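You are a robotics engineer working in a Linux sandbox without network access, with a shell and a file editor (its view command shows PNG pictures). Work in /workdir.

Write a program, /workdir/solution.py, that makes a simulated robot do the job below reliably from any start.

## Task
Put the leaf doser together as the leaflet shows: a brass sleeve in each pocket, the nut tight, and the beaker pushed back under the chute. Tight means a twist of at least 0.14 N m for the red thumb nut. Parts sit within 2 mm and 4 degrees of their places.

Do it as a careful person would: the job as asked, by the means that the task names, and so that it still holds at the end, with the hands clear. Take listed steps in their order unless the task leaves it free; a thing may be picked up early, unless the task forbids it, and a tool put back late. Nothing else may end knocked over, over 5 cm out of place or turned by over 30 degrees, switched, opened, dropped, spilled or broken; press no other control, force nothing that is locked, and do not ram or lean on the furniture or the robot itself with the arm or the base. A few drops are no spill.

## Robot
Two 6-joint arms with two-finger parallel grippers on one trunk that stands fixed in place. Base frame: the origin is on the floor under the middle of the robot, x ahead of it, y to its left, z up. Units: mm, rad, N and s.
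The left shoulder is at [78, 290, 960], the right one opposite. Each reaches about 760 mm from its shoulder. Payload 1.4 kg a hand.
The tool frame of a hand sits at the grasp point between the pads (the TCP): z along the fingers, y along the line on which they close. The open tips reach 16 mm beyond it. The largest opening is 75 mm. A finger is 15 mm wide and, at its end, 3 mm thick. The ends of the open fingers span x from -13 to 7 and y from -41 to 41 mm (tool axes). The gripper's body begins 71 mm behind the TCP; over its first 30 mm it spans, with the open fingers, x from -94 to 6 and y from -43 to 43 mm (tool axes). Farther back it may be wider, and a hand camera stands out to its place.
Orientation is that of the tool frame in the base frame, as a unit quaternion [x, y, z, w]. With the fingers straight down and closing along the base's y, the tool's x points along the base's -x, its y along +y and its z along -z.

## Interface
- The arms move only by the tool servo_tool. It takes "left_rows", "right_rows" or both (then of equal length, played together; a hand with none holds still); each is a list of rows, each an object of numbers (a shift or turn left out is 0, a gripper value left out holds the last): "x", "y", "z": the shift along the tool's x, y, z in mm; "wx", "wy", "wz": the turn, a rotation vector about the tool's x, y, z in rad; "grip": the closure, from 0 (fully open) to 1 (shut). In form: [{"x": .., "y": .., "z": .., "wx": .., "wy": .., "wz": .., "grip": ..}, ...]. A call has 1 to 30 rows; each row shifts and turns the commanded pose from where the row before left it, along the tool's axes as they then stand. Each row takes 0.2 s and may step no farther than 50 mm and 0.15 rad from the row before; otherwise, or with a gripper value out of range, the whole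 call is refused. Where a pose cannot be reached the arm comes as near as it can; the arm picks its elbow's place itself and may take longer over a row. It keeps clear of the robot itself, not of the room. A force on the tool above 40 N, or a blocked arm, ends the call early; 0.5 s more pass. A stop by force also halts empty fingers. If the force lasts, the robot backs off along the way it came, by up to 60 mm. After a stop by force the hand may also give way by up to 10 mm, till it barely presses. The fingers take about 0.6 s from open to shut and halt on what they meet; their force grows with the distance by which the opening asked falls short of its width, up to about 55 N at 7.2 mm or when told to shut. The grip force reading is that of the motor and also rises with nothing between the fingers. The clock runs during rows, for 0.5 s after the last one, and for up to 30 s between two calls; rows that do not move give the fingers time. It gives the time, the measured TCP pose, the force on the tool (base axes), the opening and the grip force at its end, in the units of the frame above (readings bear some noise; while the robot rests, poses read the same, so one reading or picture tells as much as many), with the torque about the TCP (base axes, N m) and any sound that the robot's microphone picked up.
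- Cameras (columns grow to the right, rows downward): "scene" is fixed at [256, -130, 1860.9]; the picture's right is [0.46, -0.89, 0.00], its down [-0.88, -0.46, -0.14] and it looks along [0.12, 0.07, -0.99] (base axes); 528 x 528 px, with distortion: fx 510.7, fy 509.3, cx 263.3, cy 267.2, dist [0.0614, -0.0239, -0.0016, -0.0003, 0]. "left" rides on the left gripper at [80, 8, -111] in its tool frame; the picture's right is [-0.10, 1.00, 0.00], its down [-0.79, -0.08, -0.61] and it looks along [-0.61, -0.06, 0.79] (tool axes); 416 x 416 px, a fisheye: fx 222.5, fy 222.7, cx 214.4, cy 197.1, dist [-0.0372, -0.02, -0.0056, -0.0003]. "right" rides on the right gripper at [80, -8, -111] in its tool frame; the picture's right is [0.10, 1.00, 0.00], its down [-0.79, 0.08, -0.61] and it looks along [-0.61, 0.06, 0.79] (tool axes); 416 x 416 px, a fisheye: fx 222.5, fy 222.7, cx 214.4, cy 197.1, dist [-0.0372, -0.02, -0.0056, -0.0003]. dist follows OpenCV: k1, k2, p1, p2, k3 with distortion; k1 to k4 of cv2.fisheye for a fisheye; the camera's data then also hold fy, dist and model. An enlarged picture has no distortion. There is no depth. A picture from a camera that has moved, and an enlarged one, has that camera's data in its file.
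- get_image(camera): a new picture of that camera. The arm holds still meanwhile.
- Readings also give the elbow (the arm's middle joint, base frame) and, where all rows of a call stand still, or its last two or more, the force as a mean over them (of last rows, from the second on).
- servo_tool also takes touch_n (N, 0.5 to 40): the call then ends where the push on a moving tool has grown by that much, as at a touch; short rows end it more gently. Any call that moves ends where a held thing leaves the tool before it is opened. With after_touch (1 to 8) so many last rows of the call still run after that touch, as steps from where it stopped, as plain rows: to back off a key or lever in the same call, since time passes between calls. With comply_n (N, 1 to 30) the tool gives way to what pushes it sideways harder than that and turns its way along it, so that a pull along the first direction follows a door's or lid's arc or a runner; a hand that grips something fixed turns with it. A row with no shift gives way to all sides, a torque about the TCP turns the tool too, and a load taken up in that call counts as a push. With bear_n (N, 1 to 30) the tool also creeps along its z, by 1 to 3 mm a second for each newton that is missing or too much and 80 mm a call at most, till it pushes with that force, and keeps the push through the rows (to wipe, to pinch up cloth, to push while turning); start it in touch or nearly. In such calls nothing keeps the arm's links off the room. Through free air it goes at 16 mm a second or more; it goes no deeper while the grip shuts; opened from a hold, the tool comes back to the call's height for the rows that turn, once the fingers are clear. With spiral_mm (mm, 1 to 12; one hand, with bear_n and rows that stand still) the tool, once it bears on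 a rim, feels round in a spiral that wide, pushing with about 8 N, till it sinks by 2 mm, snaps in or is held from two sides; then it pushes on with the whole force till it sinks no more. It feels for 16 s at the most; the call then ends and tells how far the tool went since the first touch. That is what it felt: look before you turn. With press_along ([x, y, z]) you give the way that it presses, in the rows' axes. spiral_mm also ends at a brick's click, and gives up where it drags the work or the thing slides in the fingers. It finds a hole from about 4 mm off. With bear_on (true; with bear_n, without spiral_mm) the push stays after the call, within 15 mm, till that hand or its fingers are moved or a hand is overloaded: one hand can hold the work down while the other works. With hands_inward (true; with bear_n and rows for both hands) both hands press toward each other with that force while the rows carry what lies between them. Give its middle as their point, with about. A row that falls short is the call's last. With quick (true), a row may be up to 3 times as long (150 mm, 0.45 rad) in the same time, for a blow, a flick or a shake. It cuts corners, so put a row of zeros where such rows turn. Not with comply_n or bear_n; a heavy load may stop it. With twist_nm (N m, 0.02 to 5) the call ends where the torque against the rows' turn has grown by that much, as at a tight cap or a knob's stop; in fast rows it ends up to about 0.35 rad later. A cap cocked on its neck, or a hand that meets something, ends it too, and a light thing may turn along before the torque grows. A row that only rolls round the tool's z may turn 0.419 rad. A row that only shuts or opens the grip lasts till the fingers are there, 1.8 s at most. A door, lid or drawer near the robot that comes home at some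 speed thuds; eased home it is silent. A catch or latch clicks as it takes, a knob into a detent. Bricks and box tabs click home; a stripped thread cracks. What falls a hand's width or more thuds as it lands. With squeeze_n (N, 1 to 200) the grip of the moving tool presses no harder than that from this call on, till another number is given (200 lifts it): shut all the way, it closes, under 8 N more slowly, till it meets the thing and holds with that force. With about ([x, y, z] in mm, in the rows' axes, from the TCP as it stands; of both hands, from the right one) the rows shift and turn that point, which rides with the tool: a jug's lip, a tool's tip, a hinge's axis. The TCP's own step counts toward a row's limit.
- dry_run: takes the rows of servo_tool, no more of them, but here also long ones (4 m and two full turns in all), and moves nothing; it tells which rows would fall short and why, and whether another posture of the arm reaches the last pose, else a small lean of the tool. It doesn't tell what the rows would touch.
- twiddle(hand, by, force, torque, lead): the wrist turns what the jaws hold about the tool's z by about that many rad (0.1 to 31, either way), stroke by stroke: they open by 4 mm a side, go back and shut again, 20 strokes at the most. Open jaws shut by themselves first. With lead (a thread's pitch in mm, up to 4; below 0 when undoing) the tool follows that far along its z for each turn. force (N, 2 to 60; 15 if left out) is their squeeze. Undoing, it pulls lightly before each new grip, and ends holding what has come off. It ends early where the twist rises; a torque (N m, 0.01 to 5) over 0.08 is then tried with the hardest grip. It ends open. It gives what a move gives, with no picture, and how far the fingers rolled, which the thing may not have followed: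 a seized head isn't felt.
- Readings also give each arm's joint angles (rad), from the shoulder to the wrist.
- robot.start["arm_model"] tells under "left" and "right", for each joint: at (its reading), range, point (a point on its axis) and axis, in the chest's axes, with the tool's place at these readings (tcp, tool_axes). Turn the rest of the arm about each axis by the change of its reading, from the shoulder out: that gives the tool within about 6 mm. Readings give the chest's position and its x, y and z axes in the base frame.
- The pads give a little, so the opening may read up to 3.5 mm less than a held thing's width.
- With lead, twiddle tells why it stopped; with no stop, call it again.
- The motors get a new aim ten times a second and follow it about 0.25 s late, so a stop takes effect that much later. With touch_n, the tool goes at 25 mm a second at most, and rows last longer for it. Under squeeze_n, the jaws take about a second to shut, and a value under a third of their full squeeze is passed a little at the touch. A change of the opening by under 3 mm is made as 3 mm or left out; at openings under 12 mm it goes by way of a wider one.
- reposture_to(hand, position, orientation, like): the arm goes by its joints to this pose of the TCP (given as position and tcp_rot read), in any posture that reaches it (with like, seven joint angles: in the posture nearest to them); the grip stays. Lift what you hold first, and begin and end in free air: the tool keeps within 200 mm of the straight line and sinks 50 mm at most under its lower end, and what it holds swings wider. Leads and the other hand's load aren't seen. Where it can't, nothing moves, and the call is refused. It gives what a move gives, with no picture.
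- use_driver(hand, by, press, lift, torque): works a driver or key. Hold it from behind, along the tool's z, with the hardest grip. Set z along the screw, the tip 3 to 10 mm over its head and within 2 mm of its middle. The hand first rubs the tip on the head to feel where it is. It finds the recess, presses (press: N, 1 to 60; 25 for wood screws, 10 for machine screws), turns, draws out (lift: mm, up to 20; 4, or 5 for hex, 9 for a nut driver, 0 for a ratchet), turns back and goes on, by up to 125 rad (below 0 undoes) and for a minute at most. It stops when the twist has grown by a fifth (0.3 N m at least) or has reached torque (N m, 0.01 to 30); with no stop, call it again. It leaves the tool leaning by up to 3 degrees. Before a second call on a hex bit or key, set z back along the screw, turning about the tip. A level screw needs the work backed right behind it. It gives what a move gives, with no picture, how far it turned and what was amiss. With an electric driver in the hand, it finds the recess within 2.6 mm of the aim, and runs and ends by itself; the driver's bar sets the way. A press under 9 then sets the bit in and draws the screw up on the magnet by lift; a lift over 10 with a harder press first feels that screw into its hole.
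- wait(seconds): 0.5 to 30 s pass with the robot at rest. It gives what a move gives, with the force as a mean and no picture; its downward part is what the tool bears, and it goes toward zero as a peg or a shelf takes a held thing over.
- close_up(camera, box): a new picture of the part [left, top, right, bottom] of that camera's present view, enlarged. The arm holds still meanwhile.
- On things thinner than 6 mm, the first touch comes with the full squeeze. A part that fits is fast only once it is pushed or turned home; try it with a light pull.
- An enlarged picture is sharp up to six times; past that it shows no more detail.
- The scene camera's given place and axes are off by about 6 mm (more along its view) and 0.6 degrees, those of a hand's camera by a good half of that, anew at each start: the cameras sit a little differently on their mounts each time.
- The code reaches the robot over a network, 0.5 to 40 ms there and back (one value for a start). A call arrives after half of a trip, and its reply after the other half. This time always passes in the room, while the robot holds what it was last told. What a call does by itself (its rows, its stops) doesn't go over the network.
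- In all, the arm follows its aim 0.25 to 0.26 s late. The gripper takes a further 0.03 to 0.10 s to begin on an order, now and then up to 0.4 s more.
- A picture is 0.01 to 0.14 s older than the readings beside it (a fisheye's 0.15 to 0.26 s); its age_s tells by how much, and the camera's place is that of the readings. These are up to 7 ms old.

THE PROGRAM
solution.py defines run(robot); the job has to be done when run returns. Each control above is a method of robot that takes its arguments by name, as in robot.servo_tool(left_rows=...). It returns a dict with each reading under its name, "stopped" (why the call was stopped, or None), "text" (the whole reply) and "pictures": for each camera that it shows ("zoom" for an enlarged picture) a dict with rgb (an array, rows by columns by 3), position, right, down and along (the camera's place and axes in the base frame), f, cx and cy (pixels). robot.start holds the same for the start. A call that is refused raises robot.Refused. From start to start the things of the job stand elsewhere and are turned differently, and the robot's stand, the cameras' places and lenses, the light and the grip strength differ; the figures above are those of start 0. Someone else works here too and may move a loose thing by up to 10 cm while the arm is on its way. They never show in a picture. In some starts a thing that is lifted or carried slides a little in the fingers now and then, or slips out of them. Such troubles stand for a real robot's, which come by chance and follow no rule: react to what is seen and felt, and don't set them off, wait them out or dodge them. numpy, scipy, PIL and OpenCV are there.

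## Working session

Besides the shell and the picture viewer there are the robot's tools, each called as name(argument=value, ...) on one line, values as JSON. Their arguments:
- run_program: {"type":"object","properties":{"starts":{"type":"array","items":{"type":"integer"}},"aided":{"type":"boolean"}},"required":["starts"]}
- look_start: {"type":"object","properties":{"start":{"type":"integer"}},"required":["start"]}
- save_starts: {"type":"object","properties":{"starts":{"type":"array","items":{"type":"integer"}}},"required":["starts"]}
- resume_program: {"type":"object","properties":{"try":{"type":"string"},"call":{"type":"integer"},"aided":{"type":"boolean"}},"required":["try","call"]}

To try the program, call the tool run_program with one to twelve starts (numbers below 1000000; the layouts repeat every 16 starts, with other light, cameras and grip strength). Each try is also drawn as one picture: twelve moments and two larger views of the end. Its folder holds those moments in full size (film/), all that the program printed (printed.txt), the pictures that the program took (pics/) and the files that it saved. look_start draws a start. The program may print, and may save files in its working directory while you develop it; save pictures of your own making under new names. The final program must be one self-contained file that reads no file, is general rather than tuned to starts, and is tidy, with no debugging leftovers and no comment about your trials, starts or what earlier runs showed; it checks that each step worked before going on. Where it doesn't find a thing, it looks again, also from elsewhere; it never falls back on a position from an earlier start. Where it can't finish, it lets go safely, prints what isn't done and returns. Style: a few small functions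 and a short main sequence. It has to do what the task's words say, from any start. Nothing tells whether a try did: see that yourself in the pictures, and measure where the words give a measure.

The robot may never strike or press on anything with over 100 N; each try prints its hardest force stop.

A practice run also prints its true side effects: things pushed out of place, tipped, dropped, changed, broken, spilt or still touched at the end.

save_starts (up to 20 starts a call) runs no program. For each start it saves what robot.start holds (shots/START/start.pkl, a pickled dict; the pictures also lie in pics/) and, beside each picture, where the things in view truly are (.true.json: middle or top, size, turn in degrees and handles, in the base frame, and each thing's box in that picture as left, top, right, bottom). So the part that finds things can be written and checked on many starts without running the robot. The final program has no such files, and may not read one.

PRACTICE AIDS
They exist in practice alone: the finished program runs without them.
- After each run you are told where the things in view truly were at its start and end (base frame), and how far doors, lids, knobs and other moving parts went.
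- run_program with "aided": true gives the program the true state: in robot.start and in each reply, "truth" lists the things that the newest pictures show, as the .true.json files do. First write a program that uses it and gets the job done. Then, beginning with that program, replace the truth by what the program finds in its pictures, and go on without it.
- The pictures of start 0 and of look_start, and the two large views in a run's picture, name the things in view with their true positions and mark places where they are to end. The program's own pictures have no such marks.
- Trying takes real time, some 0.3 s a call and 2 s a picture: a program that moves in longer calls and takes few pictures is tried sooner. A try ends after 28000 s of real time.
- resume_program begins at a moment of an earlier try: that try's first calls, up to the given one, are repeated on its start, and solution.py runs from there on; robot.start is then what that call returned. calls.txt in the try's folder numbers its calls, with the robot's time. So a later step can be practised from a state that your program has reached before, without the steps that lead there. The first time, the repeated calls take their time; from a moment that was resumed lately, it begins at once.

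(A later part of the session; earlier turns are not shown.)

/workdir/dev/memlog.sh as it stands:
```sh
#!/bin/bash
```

run_program(starts=[182,179,180,181,183,198,184,185,218,187,188,189])

```text
start 182: the program ran to its end; ended at 1217 s after 469 calls; force stops 0; side effects: none; picture: runs/044_start182/film.png
truly, at the start (base frame, mm): copper chute middle [440.0, 175.0, 759.0], turned -90.0 degrees; dosing wheel middle [625.0, 200.0, 761.0], turned -170.0 degrees; brass dosing sleeve middle [515.0, 204.0, 755.0], turned -55.0 degrees; brass dosing sleeve middle [481.0, 295.0, 755.0], turned 135.0 degrees; brass dosing sleeve middle [548.0, 434.0, 745.0], turned -71.0 degrees; brass dosing sleeve middle [436.0, 460.0, 745.0], turned 6.0 degrees; brass dosing sleeve middle [603.0, 346.0, 755.0], turned 3.0 degrees; wheel cover middle [547.0, -132.0, 754.0], turned -98.0 degrees; steel hopper middle [572.0, -286.0, 797.0], turned 70.0 degrees; hopper lid middle [431.0, -315.0, 754.0], turned 62.0 degrees; catch beaker middle [383.0, -156.0, 758.0], turned 143.0 degrees; red thumb nut middle [355.0, -77.0, 745.0], turned 87.0 degrees; doser stand middle [505.0, 40.0, 824.0], turned -90.0 degrees; doser board middle [515.0, 40.0, 745.0], turned -90.0 degrees
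truly, at the end (base frame, mm): copper chute middle [477.0, 39.0, 832.0], turned -70.0 degrees; dosing wheel middle [518.0, 40.0, 873.0], turned -162.0 degrees; brass dosing sleeve middle [485.0, 17.0, 867.0], turned -61.0 degrees; brass dosing sleeve middle [557.0, 40.0, 867.0], turned -121.0 degrees; brass dosing sleeve middle [486.0, 64.0, 867.0], turned -81.0 degrees; wheel cover middle [529.0, 39.0, 896.0], turned -90.0 degrees; steel hopper middle [556.0, 39.0, 952.0], turned 99.0 degrees; hopper lid middle [556.0, 39.0, 1017.0], turned 73.0 degrees; catch beaker middle [478.0, 40.0, 775.0], turned 71.0 degrees; red thumb nut middle [517.0, 40.0, 911.0], turned 148.0 degrees
the doser is put together

start 179: the program ran to its end; ended at 1279 s after 485 calls; force stops 0; side effects: none; picture: runs/044_start179/film.png
truly, at the start (base frame, mm): copper chute middle [452.0, 105.0, 759.0], turned 38.0 degrees; dosing wheel middle [692.0, 158.0, 760.0], turned 177.0 degrees; brass dosing sleeve middle [480.0, 190.0, 755.0], turned -90.0 degrees; brass dosing sleeve middle [576.0, 241.0, 755.0], turned 114.0 degrees; brass dosing sleeve middle [476.0, 366.0, 745.0], turned 134.0 degrees; brass dosing sleeve middle [648.0, 366.0, 745.0], turned 178.0 degrees; brass dosing sleeve middle [578.0, 321.0, 755.0], turned 13.0 degrees; wheel cover middle [650.0, -201.0, 754.0], turned -130.0 degrees; steel hopper middle [595.0, -369.0, 797.0], turned 60.0 degrees; hopper lid middle [458.0, -332.0, 754.0], turned 26.0 degrees; catch beaker middle [471.0, -210.0, 761.0], turned -90.0 degrees; red thumb nut middle [512.0, -153.0, 756.0], turned 18.0 degrees
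truly, at the end (base frame, mm): copper chute middle [528.0, -10.0, 832.0], turned 57.0 degrees; dosing wheel middle [567.0, -9.0, 873.0], turned 126.0 degrees; brass dosing sleeve middle [535.0, 14.0, 867.0], turned -97.0 degrees; brass dosing sleeve middle [580.0, 28.0, 867.0], turned 66.0 degrees; brass dosing sleeve middle [579.0, -48.0, 867.0], turned 140.0 degrees; brass dosing sleeve middle [607.0, -10.0, 867.0], turned 33.0 degrees; wheel cover middle [579.0, -9.0, 896.0], turned -91.0 degrees; steel hopper middle [607.0, -9.0, 952.0], turned 110.0 degrees; hopper lid middle [607.0, -8.0, 1017.0], turned 95.0 degrees; catch beaker middle [529.0, -10.0, 775.0], turned -104.0 degrees; red thumb nut middle [567.0, -10.0, 911.0], turned -2.0 degrees
the doser is put together

start 180: the program ran to its end; ended at 1308 s after 500 calls; force stops 0; side effects: none; picture: runs/044_start180/film.png
truly, at the start (base frame, mm): copper chute middle [410.0, 254.0, 759.0], turned -33.0 degrees; dosing wheel middle [550.0, 240.0, 761.0], turned -90.0 degrees; brass dosing sleeve middle [356.0, 310.0, 744.0], turned -81.0 degrees; brass dosing sleeve middle [555.0, 426.0, 745.0], turned -146.0 degrees; brass dosing sleeve middle [628.0, 333.0, 755.0], turned -137.0 degrees; brass dosing sleeve middle [668.0, 410.0, 744.0], turned 118.0 degrees; brass dosing sleeve middle [426.0, 385.0, 755.0], turned 114.0 degrees; wheel cover middle [547.0, -132.0, 754.0], turned -98.0 degrees; steel hopper middle [574.0, -291.0, 797.0], turned -149.0 degrees; hopper lid middle [399.0, -328.0, 753.0], turned -28.0 degrees; catch beaker middle [404.0, -190.0, 761.0], turned -118.0 degrees; red thumb nut middle [416.0, -102.0, 756.0], turned 97.0 degrees; doser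 stand middle [505.0, 40.0, 824.0], turned -90.0 degrees; doser board middle [515.0, 40.0, 745.0], turned -90.0 degrees
truly, at the end (base frame, mm): copper chute middle [478.0, 40.0, 832.0], turned -23.0 degrees; dosing wheel middle [518.0, 40.0, 873.0], turned -90.0 degrees; brass dosing sleeve middle [530.0, 2.0, 867.0], turned 132.0 degrees; brass dosing sleeve middle [530.0, 78.0, 867.0], turned 177.0 degrees; brass dosing sleeve middle [485.0, 64.0, 867.0], turned 21.0 degrees; wheel cover middle [530.0, 40.0, 896.0], turned -91.0 degrees; steel hopper middle [558.0, 40.0, 952.0], turned -118.0 degrees; hopper lid middle [557.0, 39.0, 1017.0], turned 73.0 degrees; catch beaker middle [479.0, 40.0, 775.0], turned 168.0 degrees; red thumb nut middle [517.0, 40.0, 911.0], turned 132.0 degrees
the doser is put together

start 181: the program ran to its end; ended at 1320 s after 500 calls; force stops 0; side effects: none; picture: runs/044_start181/film.png
truly, at the start (base frame, mm): copper chute middle [490.0, 75.0, 759.0], turned -90.0 degrees; dosing wheel middle [600.0, 140.0, 761.0], turned -90.0 degrees; brass dosing sleeve middle [412.0, 76.0, 744.0], turned -93.0 degrees; brass dosing sleeve middle [461.0, 206.0, 755.0], turned 67.0 degrees; brass dosing sleeve middle [512.0, 248.0, 755.0], turned 111.0 degrees; brass dosing sleeve middle [571.0, 321.0, 745.0], turned 37.0 degrees; brass dosing sleeve middle [721.0, 269.0, 744.0], turned -84.0 degrees; wheel cover middle [597.0, -232.0, 754.0], turned -98.0 degrees; steel hopper middle [633.0, -399.0, 797.0], turned -5.0 degrees; hopper lid middle [478.0, -425.0, 753.0], turned 120.0 degrees; catch beaker middle [434.0, -287.0, 758.0], turned 27.0 degrees; red thumb nut middle [475.0, -185.0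, 756.0], turned -90.0 degrees
truly, at the end (base frame, mm): copper chute middle [529.0, -59.0, 832.0], turned -89.0 degrees; dosing wheel middle [569.0, -59.0, 873.0], turned -162.0 degrees; brass dosing sleeve middle [581.0, -97.0, 867.0], turned 92.0 degrees; brass dosing sleeve middle [537.0, -36.0, 867.0], turned 59.0 degrees; brass dosing sleeve middle [537.0, -82.0, 867.0], turned 11.0 degrees; brass dosing sleeve middle [608.0, -59.0, 867.0], turned 166.0 degrees; wheel cover middle [580.0, -59.0, 896.0], turned -90.0 degrees; steel hopper middle [608.0, -59.0, 952.0], turned 40.0 degrees; hopper lid middle [607.0, -59.0, 1017.0], turned 168.0 degrees; catch beaker middle [529.0, -60.0, 775.0], turned 109.0 degrees; red thumb nut middle [568.0, -60.0, 911.0], turned -80.0 degrees
the nut is not where it was
the doser is put together

start 183: the program ran to its end; ended at 1371 s after 509 calls; force stops 0; side effects: none; picture: runs/044_start183/film.png
truly, at the start (base frame, mm): copper chute middle [350.0, 50.0, 744.0], turned 82.0 degrees; dosing wheel middle [550.0, 140.0, 761.0], turned -90.0 degrees; brass dosing sleeve middle [355.0, 161.0, 745.0], turned 86.0 degrees; brass dosing sleeve middle [431.0, 339.0, 745.0], turned -62.0 degrees; brass dosing sleeve middle [445.0, 221.0, 755.0], turned -135.0 degrees; brass dosing sleeve middle [522.0, 277.0, 755.0], turned -38.0 degrees; brass dosing sleeve middle [629.0, 241.0, 755.0], turned 156.0 degrees; wheel cover middle [595.0, -227.0, 754.0], turned 176.0 degrees; steel hopper middle [616.0, -377.0, 797.0], turned -61.0 degrees; hopper lid middle [410.0, -380.0, 754.0], turned -111.0 degrees; catch beaker middle [407.0, -276.0, 761.0], turned -31.0 degrees; red thumb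 nut middle [351.0, -154.0, 745.0], turned 86.0 degrees; doser stand middle [505.0, -60.0, 824.0], turned -90.0 degrees; doser board middle [515.0, -60.0, 745.0], turned -90.0 degrees
truly, at the end (base frame, mm): copper chute middle [478.0, -60.0, 832.0], turned -15.0 degrees; dosing wheel middle [518.0, -60.0, 873.0], turned -90.0 degrees; brass dosing sleeve middle [558.0, -60.0, 867.0], turned -75.0 degrees; brass dosing sleeve middle [485.0, -37.0, 867.0], turned -149.0 degrees; brass dosing sleeve middle [530.0, -21.0, 867.0], turned -134.0 degrees; brass dosing sleeve middle [486.0, -84.0, 867.0], turned -54.0 degrees; brass dosing sleeve middle [531.0, -98.0, 867.0], turned 133.0 degrees; wheel cover middle [530.0, -60.0, 896.0], turned -90.0 degrees; steel hopper middle [558.0, -59.0, 952.0], turned -19.0 degrees; hopper lid middle [558.0, -58.0, 1017.0], turned -111.0 degrees; catch beaker middle [479.0, -60.0, 775.0], turned -75.0 degrees; red thumb nut middle [518.0, -60.0, 911.0], turned -118.0 degrees
the doser is put together

start 198: the program ran to its end; ended at 1557 s after 594 calls; force stops 0; side effects: none; picture: runs/044_start198/film.png
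truly, at the start (base frame, mm): copper chute middle [440.0, 175.0, 759.0], turned -90.0 degrees; dosing wheel middle [625.0, 200.0, 761.0], turned -170.0 degrees; brass dosing sleeve middle [515.0, 204.0, 755.0], turned -55.0 degrees; brass dosing sleeve middle [481.0, 295.0, 755.0], turned 135.0 degrees; brass dosing sleeve middle [548.0, 434.0, 745.0], turned -71.0 degrees; brass dosing sleeve middle [436.0, 460.0, 745.0], turned 6.0 degrees; brass dosing sleeve middle [603.0, 346.0, 755.0], turned 3.0 degrees; wheel cover middle [547.0, -132.0, 754.0], turned -98.0 degrees; steel hopper middle [572.0, -286.0, 797.0], turned 70.0 degrees; hopper lid middle [431.0, -315.0, 754.0], turned 62.0 degrees; catch beaker middle [383.0, -156.0, 758.0], turned 143.0 degrees; red thumb nut middle [355.0, -77.0, 745.0], turned 87.0 degrees; doser stand middle [505.0, 40.0, 824.0], turned -90.0 degrees; doser board middle [515.0, 40.0, 745.0], turned -90.0 degrees
truly, at the end (base frame, mm): copper chute middle [478.0, 40.0, 832.0], turned -66.0 degrees; dosing wheel middle [518.0, 40.0, 873.0], turned -162.0 degrees; brass dosing sleeve middle [486.0, 17.0, 867.0], turned -60.0 degrees; brass dosing sleeve middle [531.0, 78.0, 867.0], turned 87.0 degrees; brass dosing sleeve middle [558.0, 40.0, 867.0], turned -111.0 degrees; brass dosing sleeve middle [486.0, 63.0, 867.0], turned -80.0 degrees; wheel cover middle [530.0, 39.0, 896.0], turned -89.0 degrees; steel hopper middle [557.0, 40.0, 952.0], turned 100.0 degrees; hopper lid middle [557.0, 40.0, 1017.0], turned 134.0 degrees; catch beaker middle [478.0, 40.0, 775.0], turned 69.0 degrees; red thumb nut middle [517.0, 40.0, 911.0], turned -6.0 degrees
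the nut is not in its place
the nut is not where it was
the nut is not where it was
the doser is put together

start 184: the program ran to its end; ended at 1291 s after 485 calls; force stops 0; side effects: none; picture: runs/044_start184/film.png
truly, at the start (base frame, mm): copper chute middle [352.0, 77.0, 759.0], turned -1.0 degrees; dosing wheel middle [529.0, 111.0, 761.0], turned 78.0 degrees; brass dosing sleeve middle [311.0, 136.0, 744.0], turned -92.0 degrees; brass dosing sleeve middle [464.0, 241.0, 755.0], turned -150.0 degrees; brass dosing sleeve middle [393.0, 359.0, 745.0], turned 158.0 degrees; brass dosing sleeve middle [428.0, 329.0, 745.0], turned -2.0 degrees; brass dosing sleeve middle [506.0, 336.0, 745.0], turned -46.0 degrees; wheel cover middle [540.0, -251.0, 754.0], turned 156.0 degrees; steel hopper middle [518.0, -415.0, 797.0], turned 166.0 degrees; hopper lid middle [341.0, -407.0, 754.0], turned 64.0 degrees; catch beaker middle [371.0, -260.0, 761.0], turned -90.0 degrees; red thumb nut middle [380.0, -194.0, 756.0], turned -128.0 degrees; doser stand middle [455.0, -60.0, 824.0], turned -90.0 degrees; doser board middle [465.0, -60.0, 745.0], turned -90.0 degrees
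truly, at the end (base frame, mm): copper chute middle [428.0, -60.0, 832.0], turned -52.0 degrees; dosing wheel middle [468.0, -60.0, 873.0], turned 54.0 degrees; brass dosing sleeve middle [480.0, -98.0, 867.0], turned -148.0 degrees; brass dosing sleeve middle [479.0, -22.0, 867.0], turned -178.0 degrees; brass dosing sleeve middle [435.0, -37.0, 867.0], turned 142.0 degrees; brass dosing sleeve middle [508.0, -60.0, 867.0], turned -91.0 degrees; brass dosing sleeve middle [436.0, -83.0, 867.0], turned -108.0 degrees; wheel cover middle [479.0, -60.0, 896.0], turned -91.0 degrees; steel hopper middle [507.0, -60.0, 952.0], turned -136.0 degrees; hopper lid middle [507.0, -60.0, 1017.0], turned 53.0 degrees; catch beaker middle [426.0, -58.0, 775.0], turned -155.0 degrees; red thumb nut middle [467.0, -60.0, 911.0], turned -177.0 degrees
the doser is put together

start 185: the program ran to its end; ended at 1248 s after 477 calls; force stops 0; side effects: none; picture: runs/044_start185/film.png
truly, at the start (base frame, mm): copper chute middle [356.0, 135.0, 744.0], turned -89.0 degrees; dosing wheel middle [616.0, 136.0, 761.0], turned 132.0 degrees; brass dosing sleeve middle [457.0, 146.0, 755.0], turned 141.0 degrees; brass dosing sleeve middle [577.0, 261.0, 755.0], turned -89.0 degrees; brass dosing sleeve middle [416.0, 296.0, 755.0], turned 164.0 degrees; brass dosing sleeve middle [542.0, 340.0, 744.0], turned 4.0 degrees; brass dosing sleeve middle [486.0, 322.0, 745.0], turned 63.0 degrees; wheel cover middle [547.0, -232.0, 754.0], turned -98.0 degrees; steel hopper middle [550.0, -383.0, 797.0], turned 14.0 degrees; hopper lid middle [441.0, -403.0, 754.0], turned -169.0 degrees; catch beaker middle [421.0, -260.0, 761.0], turned -90.0 degrees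; red thumb nut middle [425.0, -185.0, 756.0], turned -90.0 degrees
truly, at the end (base frame, mm): copper chute middle [478.0, -60.0, 832.0], turned 107.0 degrees; dosing wheel middle [518.0, -60.0, 873.0], turned 126.0 degrees; brass dosing sleeve middle [531.0, -21.0, 867.0], turned 132.0 degrees; brass dosing sleeve middle [486.0, -36.0, 867.0], turned 177.0 degrees; wheel cover middle [531.0, -59.0, 896.0], turned -90.0 degrees; steel hopper middle [557.0, -60.0, 952.0], turned 51.0 degrees; hopper lid middle [557.0, -59.0, 1017.0], turned -89.0 degrees; catch beaker middle [479.0, -60.0, 775.0], turned -103.0 degrees; red thumb nut middle [517.0, -60.0, 911.0], turned -50.0 degrees
the doser is put together

start 218: the program ran to its end; ended at 1736 s after 631 calls; force stops 0; side effects: none; picture: runs/044_start218/film.png
truly, at the start (base frame, mm): copper chute middle [500.0, 113.0, 759.0], turned 172.0 degrees; dosing wheel middle [691.0, 175.0, 761.0], turned -51.0 degrees; brass dosing sleeve middle [511.0, 174.0, 755.0], turned 148.0 degrees; brass dosing sleeve middle [542.0, 224.0, 755.0], turned -7.0 degrees; brass dosing sleeve middle [618.0, 346.0, 745.0], turned 142.0 degrees; brass dosing sleeve middle [525.0, 356.0, 745.0], turned 64.0 degrees; brass dosing sleeve middle [549.0, 275.0, 755.0], turned -94.0 degrees; wheel cover middle [647.0, -232.0, 754.0], turned -98.0 degrees; steel hopper middle [665.0, -350.0, 797.0], turned -90.0 degrees; hopper lid middle [511.0, -403.0, 754.0], turned 68.0 degrees; catch beaker middle [521.0, -260.0, 761.0], turned -90.0 degrees; red thumb nut middle [764.0, -361.0, 745.0], turned -82.0 degrees; doser stand middle [605.0, -60.0, 824.0], turned -90.0 degrees
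truly, at the end (base frame, mm): copper chute middle [577.0, -60.0, 832.0], turned 142.0 degrees; dosing wheel middle [618.0, -60.0, 873.0], turned -18.0 degrees; brass dosing sleeve middle [585.0, -36.0, 867.0], turned 131.0 degrees; brass dosing sleeve middle [630.0, -21.0, 867.0], turned -63.0 degrees; brass dosing sleeve middle [585.0, -84.0, 867.0], turned 20.0 degrees; wheel cover middle [629.0, -60.0, 896.0], turned -91.0 degrees; steel hopper middle [657.0, -60.0, 952.0], turned -75.0 degrees; hopper lid middle [656.0, -61.0, 1017.0], turned 128.0 degrees; catch beaker middle [579.0, -60.0, 775.0], turned -76.0 degrees; red thumb nut middle [617.0, -60.0, 911.0], turned 139.0 degrees
out of reach
no way to grip the nut
stopped in row 8 (right hand): the held thing left the tool; the commanded pose is now the measured one
the hopper is not in the fingers
the doser is put together

start 187: the program ran to its end; ended at 1455 s after 533 calls; force stops 0; side effects: none; picture: runs/044_start187/film.png
truly, at the start (base frame, mm): copper chute middle [403.0, 160.0, 759.0], turned 18.0 degrees; dosing wheel middle [577.0, 225.0, 761.0], turned 70.0 degrees; brass dosing sleeve middle [430.0, 240.0, 755.0], turned -90.0 degrees; brass dosing sleeve middle [470.0, 293.0, 755.0], turned -87.0 degrees; brass dosing sleeve middle [454.0, 433.0, 744.0], turned 175.0 degrees; brass dosing sleeve middle [664.0, 416.0, 745.0], turned 124.0 degrees; brass dosing sleeve middle [508.0, 354.0, 755.0], turned 19.0 degrees; wheel cover middle [568.0, -131.0, 754.0], turned -8.0 degrees; steel hopper middle [689.0, -297.0, 762.0], turned -102.0 degrees; hopper lid middle [385.0, -254.0, 752.0], turned -116.0 degrees; catch beaker middle [421.0, -160.0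, 761.0], turned -90.0 degrees; red thumb nut middle [524.0, -260.0, 756.0], turned 49.0 degrees; doser stand middle [505.0, 40.0, 824.0], turned -90.0 degrees; doser board middle [515.0, 40.0, 745.0], turned -90.0 degrees
truly, at the end (base frame, mm): copper chute middle [478.0, 39.0, 832.0], turned 51.0 degrees; dosing wheel middle [518.0, 39.0, 873.0], turned 54.0 degrees; brass dosing sleeve middle [486.0, 63.0, 867.0], turned -97.0 degrees; brass dosing sleeve middle [486.0, 16.0, 867.0], turned -111.0 degrees; brass dosing sleeve middle [530.0, 0.0, 867.0], turned 131.0 degrees; brass dosing sleeve middle [530.0, 77.0, 867.0], turned -27.0 degrees; wheel cover middle [530.0, 39.0, 896.0], turned -89.0 degrees; steel hopper middle [557.0, 39.0, 952.0], turned -58.0 degrees; hopper lid middle [557.0, 39.0, 1017.0], turned -97.0 degrees; catch beaker middle [479.0, 40.0, 775.0], turned -138.0 degrees; red thumb nut middle [518.0, 40.0, 911.0], turned 50.0 degrees
stopped in row 10 (right hand): the held thing left the tool; the commanded pose is now the measured one
the doser is put together

start 188: the program ran to its end; ended at 1309 s after 494 calls; force stops 0; side effects: none; picture: runs/044_start188/film.png
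truly, at the start (base frame, mm): copper chute middle [352.0, 333.0, 744.0], turned 82.0 degrees; dosing wheel middle [550.0, 240.0, 761.0], turned -90.0 degrees; brass dosing sleeve middle [442.0, 230.0, 755.0], turned -76.0 degrees; brass dosing sleeve middle [481.0, 445.0, 745.0], turned -171.0 degrees; brass dosing sleeve middle [614.0, 429.0, 745.0], turned -44.0 degrees; brass dosing sleeve middle [538.0, 353.0, 755.0], turned 116.0 degrees; brass dosing sleeve middle [615.0, 344.0, 755.0], turned 119.0 degrees; wheel cover middle [547.0, -132.0, 754.0], turned -98.0 degrees; steel hopper middle [601.0, -374.0, 762.0], turned -103.0 degrees; hopper lid middle [390.0, -289.0, 754.0], turned 36.0 degrees; catch beaker middle [405.0, -150.0, 761.0], turned -122.0 degrees; red thumb nut middle [423.0, -70.0, 756.0], turned -15.0 degrees; doser stand middle [505.0, 40.0, 824.0], turned -90.0 degrees; doser board middle [515.0, 40.0, 745.0], turned -90.0 degrees
truly, at the end (base frame, mm): copper chute middle [477.0, 40.0, 832.0], turned 63.0 degrees; dosing wheel middle [518.0, 40.0, 873.0], turned -89.0 degrees; brass dosing sleeve middle [530.0, 79.0, 867.0], turned -74.0 degrees; brass dosing sleeve middle [486.0, 64.0, 867.0], turned 118.0 degrees; brass dosing sleeve middle [486.0, 16.0, 867.0], turned 82.0 degrees; brass dosing sleeve middle [531.0, 2.0, 867.0], turned 56.0 degrees; wheel cover middle [531.0, 40.0, 896.0], turned -90.0 degrees; steel hopper middle [559.0, 41.0, 952.0], turned -32.0 degrees; hopper lid middle [559.0, 41.0, 1017.0], turned 56.0 degrees; catch beaker middle [479.0, 40.0, 775.0], turned -169.0 degrees; red thumb nut middle [517.0, 40.0, 911.0], turned 6.0 degrees
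the doser is put together

start 189: the program ran to its end; ended at 1290 s after 508 calls; force stops 0; side effects: none; picture: runs/044_start189/film.png
truly, at the start (base frame, mm): copper chute middle [440.0, 125.0, 759.0], turned -90.0 degrees; dosing wheel middle [571.0, 169.0, 761.0], turned 72.0 degrees; brass dosing sleeve middle [443.0, 176.0, 755.0], turned 17.0 degrees; brass dosing sleeve middle [436.0, 401.0, 745.0], turned -6.0 degrees; brass dosing sleeve middle [421.0, 339.0, 755.0], turned -40.0 degrees; brass dosing sleeve middle [566.0, 372.0, 745.0], turned 24.0 degrees; brass dosing sleeve middle [507.0, 386.0, 745.0], turned -9.0 degrees; wheel cover middle [547.0, -182.0, 754.0], turned -98.0 degrees; steel hopper middle [597.0, -344.0, 797.0], turned 0.0 degrees; hopper lid middle [443.0, -310.0, 754.0], turned -90.0 degrees; catch beaker middle [421.0, -210.0, 761.0], turned -90.0 degrees; red thumb nut middle [402.0, -149.0, 756.0], turned 37.0 degrees; doser stand middle [505.0, -10.0, 824.0], turned -90.0 degrees; doser board middle [515.0, -10.0, 745.0], turned -90.0 degrees
truly, at the end (base frame, mm): copper chute middle [478.0, -10.0, 832.0], turned -60.0 degrees; dosing wheel middle [518.0, -10.0, 873.0], turned 54.0 degrees; brass dosing sleeve middle [485.0, -33.0, 867.0], turned 33.0 degrees; brass dosing sleeve middle [530.0, 29.0, 867.0], turned -103.0 degrees; brass dosing sleeve middle [486.0, 14.0, 867.0], turned -136.0 degrees; brass dosing sleeve middle [558.0, -10.0, 867.0], turned -69.0 degrees; wheel cover middle [530.0, -10.0, 896.0], turned -91.0 degrees; steel hopper middle [558.0, -10.0, 952.0], turned 42.0 degrees; hopper lid middle [558.0, -10.0, 1017.0], turned -79.0 degrees; catch beaker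 middle [477.0, -11.0, 775.0], turned -115.0 degrees; red thumb nut middle [517.0, -10.0, 911.0], turned 87.0 degrees
the doser is put together
```

```bash
cd /workdir; pkill -f memlog.sh; sort -k3 -n -r dev/mem_044.txt | head -3; tail -1 dev/mem_044.txt; awk '{print $8}' dev/mem_044.txt | sort -n | tail -1; tail -32 runs/044_start184/calls.txt; ls runs/044_start184/pics | tail -24; sed -n 150,260p src/b_shapes.py
```

```text
04:42:43 used 1913 avail 2074 oom_kill 2 222 221 218 
04:43:09 used 1910 avail 2076 oom_kill 2 222 221 218 
04:42:38 used 1908 avail 2078 oom_kill 2 222 221 218 
05:24:23 used 424 avail 3562 oom_kill 2 27 14 4 
227
454 1212.0 s servo_tool
455 1212.0 s close_up
456 1215.5 s servo_tool
457 1219.4 s servo_tool
458 1220.8 s servo_tool
459 1223.3 s servo_tool
460 1223.3 s close_up
461 1229.2 s servo_tool
462 1232.7 s servo_tool
463 1232.8 s close_up
464 1232.8 s close_up
465 1237.4 s servo_tool
466 1237.4 s close_up
467 1241.6 s servo_tool
468 1241.7 s close_up
469 1243.3 s servo_tool
470 1245.8 s servo_tool
471 1245.8 s close_up
472 1253.4 s servo_tool
473 1254.8 s servo_tool
474 1262.0 s servo_tool
475 1264.7 s servo_tool
476 1264.7 s close_up
477 1268.5 s servo_tool
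478 1271.6 s servo_tool
479 1274.4 s servo_tool
480 1274.4 s close_up
481 1279.8 s servo_tool
482 1279.8 s close_up
483 1282.9 s servo_tool
484 1290.0 s servo_tool
485 1291.1 s servo_tool
502_zoom.json
502_zoom.png
504_zoom.json
504_zoom.png
506_zoom.json
506_zoom.png
511_zoom.json
511_zoom.png
514_zoom.json
514_zoom.png
515_zoom.json
515_zoom.png
518_zoom.json
518_zoom.png
520_zoom.json
520_zoom.png
523_zoom.json
523_zoom.png
528_zoom.json
528_zoom.png
532_zoom.json
532_zoom.png
534_zoom.json
534_zoom.png
TABLE_X, TABLE_Y = (-172.5, 620), (-670, 630)
POCKETS = spin(Z, angles(5)) @ shift(PITCH_CIRCLE)
FINGER = np.array([(6.6, 14.7, -29.5), (6.3, 7.7, -12), (5.6, 3.1, 15.7), (5.6, 0, 15.7), (-5, 0, 14.3),
                   (-18.3, 0.2, 0.5), (-48.9, 2.15, -34.5), (6.9, 1.7, -29.5), (7, 30, -65), (7, 3, -65), (-65, 3, -65)])


def make_stand():
    stand = Shape(2).plate(63, (100, 107, DECK_TOP))
    stand.bore([(18.6, DECK_TOP), (18.6, 107), (14.8, 107), (14.8, 100)], (-PITCH_CIRCLE, 0))
    stand.lathe([(0, DECK_TOP), (6, DECK_TOP), (6, 153.5), (4.7, 155), (3.8, 155), (3.8, 165.5), (2.9, 167), (0, 167)],
                smooth=(2, 4, 5))
    stand.lathe([(0, DECK_TOP), (9, DECK_TOP), (9, 142.4), (5, 142.4), (5, 155), (2, 160), (0, 160)], (PIN, 0), (4,))
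    stand.box(BASE_X, BASE_Y, (0, BASE_TOP - 2.2)).box((30.4, 65.6), (-17, 17), (BASE_TOP, 100), posts=True)
    for a in (-.87, 0, .87):
        stand.box((22.5, 26.5), (-10.5, 10.5), (BASE_TOP, 23.5), shift(-PITCH_CIRCLE) @ spin(Z, a))
    return stand


def make_rings():
    rings = Shape(2).lathe([(14.7, 0), (20.6, 0), (20.6, 16), (14.7, 16)], (-77.5, 135))
    return rings.lathe([(15.7, 0), (21.6, 0), (21.6, 20), (15.7, 20)], (47.5, -290))


def make_wheel():
    wheel = Shape().lathe([(6.45, 0), (59.7, 0), (59.7, 30), (12, 30), (12, 41), (11, 42), (6.45, 42)], smooth=(4,))
    for pocket in POCKETS:
        wheel.bore([(15.45, 30), (15.45, 0)], pocket[:2, 3])
    return wheel


def make_cover():
    cover = Shape().plate(62.4, (0, 12)).bore([(12.4, 12), (12.4, 0)], (0, 0)).bore([(5.6, 12), (5.6, 0)], (PIN, 0))
    return cover.lathe([(16.5, 12), (20, 12), (20, 28), (16.5, 28)], (PITCH_CIRCLE, 0))


def make_leaflet():
    return Shape(6).box((-206, 206), (0, 304), (-3, 0), spin(Z, -TURN / 4) @ spin(X, 1.05)).block(
        [(x, y, z) for x, z in ((4, 0), (190, 0), (150, 255)) for y in (-206, 206)])


def make_fingers(gap):
    fingers = Shape(1)
    for side in (1, -1):
        corners = (FINGER + (0, gap / 2, 0)) * (1, side, 1)
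        fingers.line(*corners[:7]).block(corners[1:8]).block(corners[[0, 1, 6, 7, 8, 9, 10]])
    return fingers


def make_hand(side):
    """Spheres round hand and camera, margins included: x, y, z, radius, and the shift in y for each mm of gap."""
    finger = Shape(7).line(*FINGER[[8, 0, 1, 2, 4, 5]], (-94, 3, -71)).line(*FINGER[[3, 7, 9]]).line(*FINGER[[0, 6]]).points
    spheres = [(x, way * y, z, 1 + max(0, -z / 15), way / 2) for x, y, z in [*finger, *FINGER] for way in (1, -1)]
    spheres += [(x, y, z, 13, 0) for x in (-86, -58, -30, -2) for y in (-35, 0, 35) for z in (-79, -95)]
    spheres += [(-44, 0, z, 40, 0) for z in (-115, -140, -166)] + [(x, 0, -135, 18, 0) for x in (5, 30, 55)]
    return np.array(spheres + [(89, 8 * side, -123, 29, 0)])


def make_body():
    """The room that the robot keeps free round its trunk and shoulders."""
    body = Shape(50).box((-200, 157), (-520, 520), (0, 852)).box((-200, 80), (-130, 130), (850, 1500))
    for side in SIDES.values():
        body.solid([(0, 850), (70, 850), (70, 1015), (0, 1015)], (60, 300 * side))
    return body


def union(*shapes):
    whole = Shape(shapes[0].spacing)
    for shape in shapes:
        whole.curve(shape.points, shape.tangents)
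        whole.walls, whole.holes = whole.walls + shape.walls, whole.holes + shape.holes
        whole.blocks, whole.solids = whole.blocks + shape.blocks, whole.solids + shape.solids
    return whole


SHAPES = {
    'stand': make_stand(),
    'board': Shape(6).box(BOARD_X, BOARD_Y, (-BOARD, 0)),
    'rings': make_rings(),
    'table': Shape(20).box(TABLE_X, TABLE_Y, (-BOARD - 30, -BOARD)),
    'wall': Shape(50).box((-600, 900), (-750, -655), (-100, 900), posts=True),
    'leaflet': make_leaflet(),
    'chute': Shape(1).lathe([(9.3, 0), (11.3, 0), (14.2, 8), (14.2, 34), (18, 34), (18, 39), (12.3, 39), (12.3, 8)],
                            smooth=(2, 7)),
    'wheel': make_wheel(),
    'sleeve': Shape(1).lathe([(12.3, 0), (14, 0), (14.9, 2.5), (14.9, 27.5), (14, 30), (12.3, 30)], smooth=(2, 3)),
    'cover': make_cover(),
    'nut': Shape(1).lathe([(4, 0), (15, 0), (15, 3), (9, 3), (9, 18), (14.2, 18), (15.2, 19), (15.2, 31), (14.2, 32),
                           (4, 32)], smooth=(6, 7)),
    'hopper': Shape(2).lathe([(12.5, 0), (13.7, 0), (15, 3), (15, 36), (40, 75), (40, 115), (38.6, 115), (38.6, 75.5),
                              (12.5, 36.5)], smooth=(2, 3, 4, 7, 8)),
    'lid': Shape().lathe([(0, 0), (34.4, 0), (36.7, 2.5), (36.7, 7.1), (41, 7.1), (41, 9.5), (40, 10.7), (9, 10.7),
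                          (9, 26.2), (7.7, 28), (0, 28)], smooth=(2, 5, 8)),
    'beaker': Shape(1).lathe([(0, 0), (21.5, 0), (21.5, 42), (19.9, 42), (19.9, 2), (0, 2)]),
}
SHAPES['stand and board'] = union(SHAPES['stand'], SHAPES['board'], SHAPES['rings'])
```

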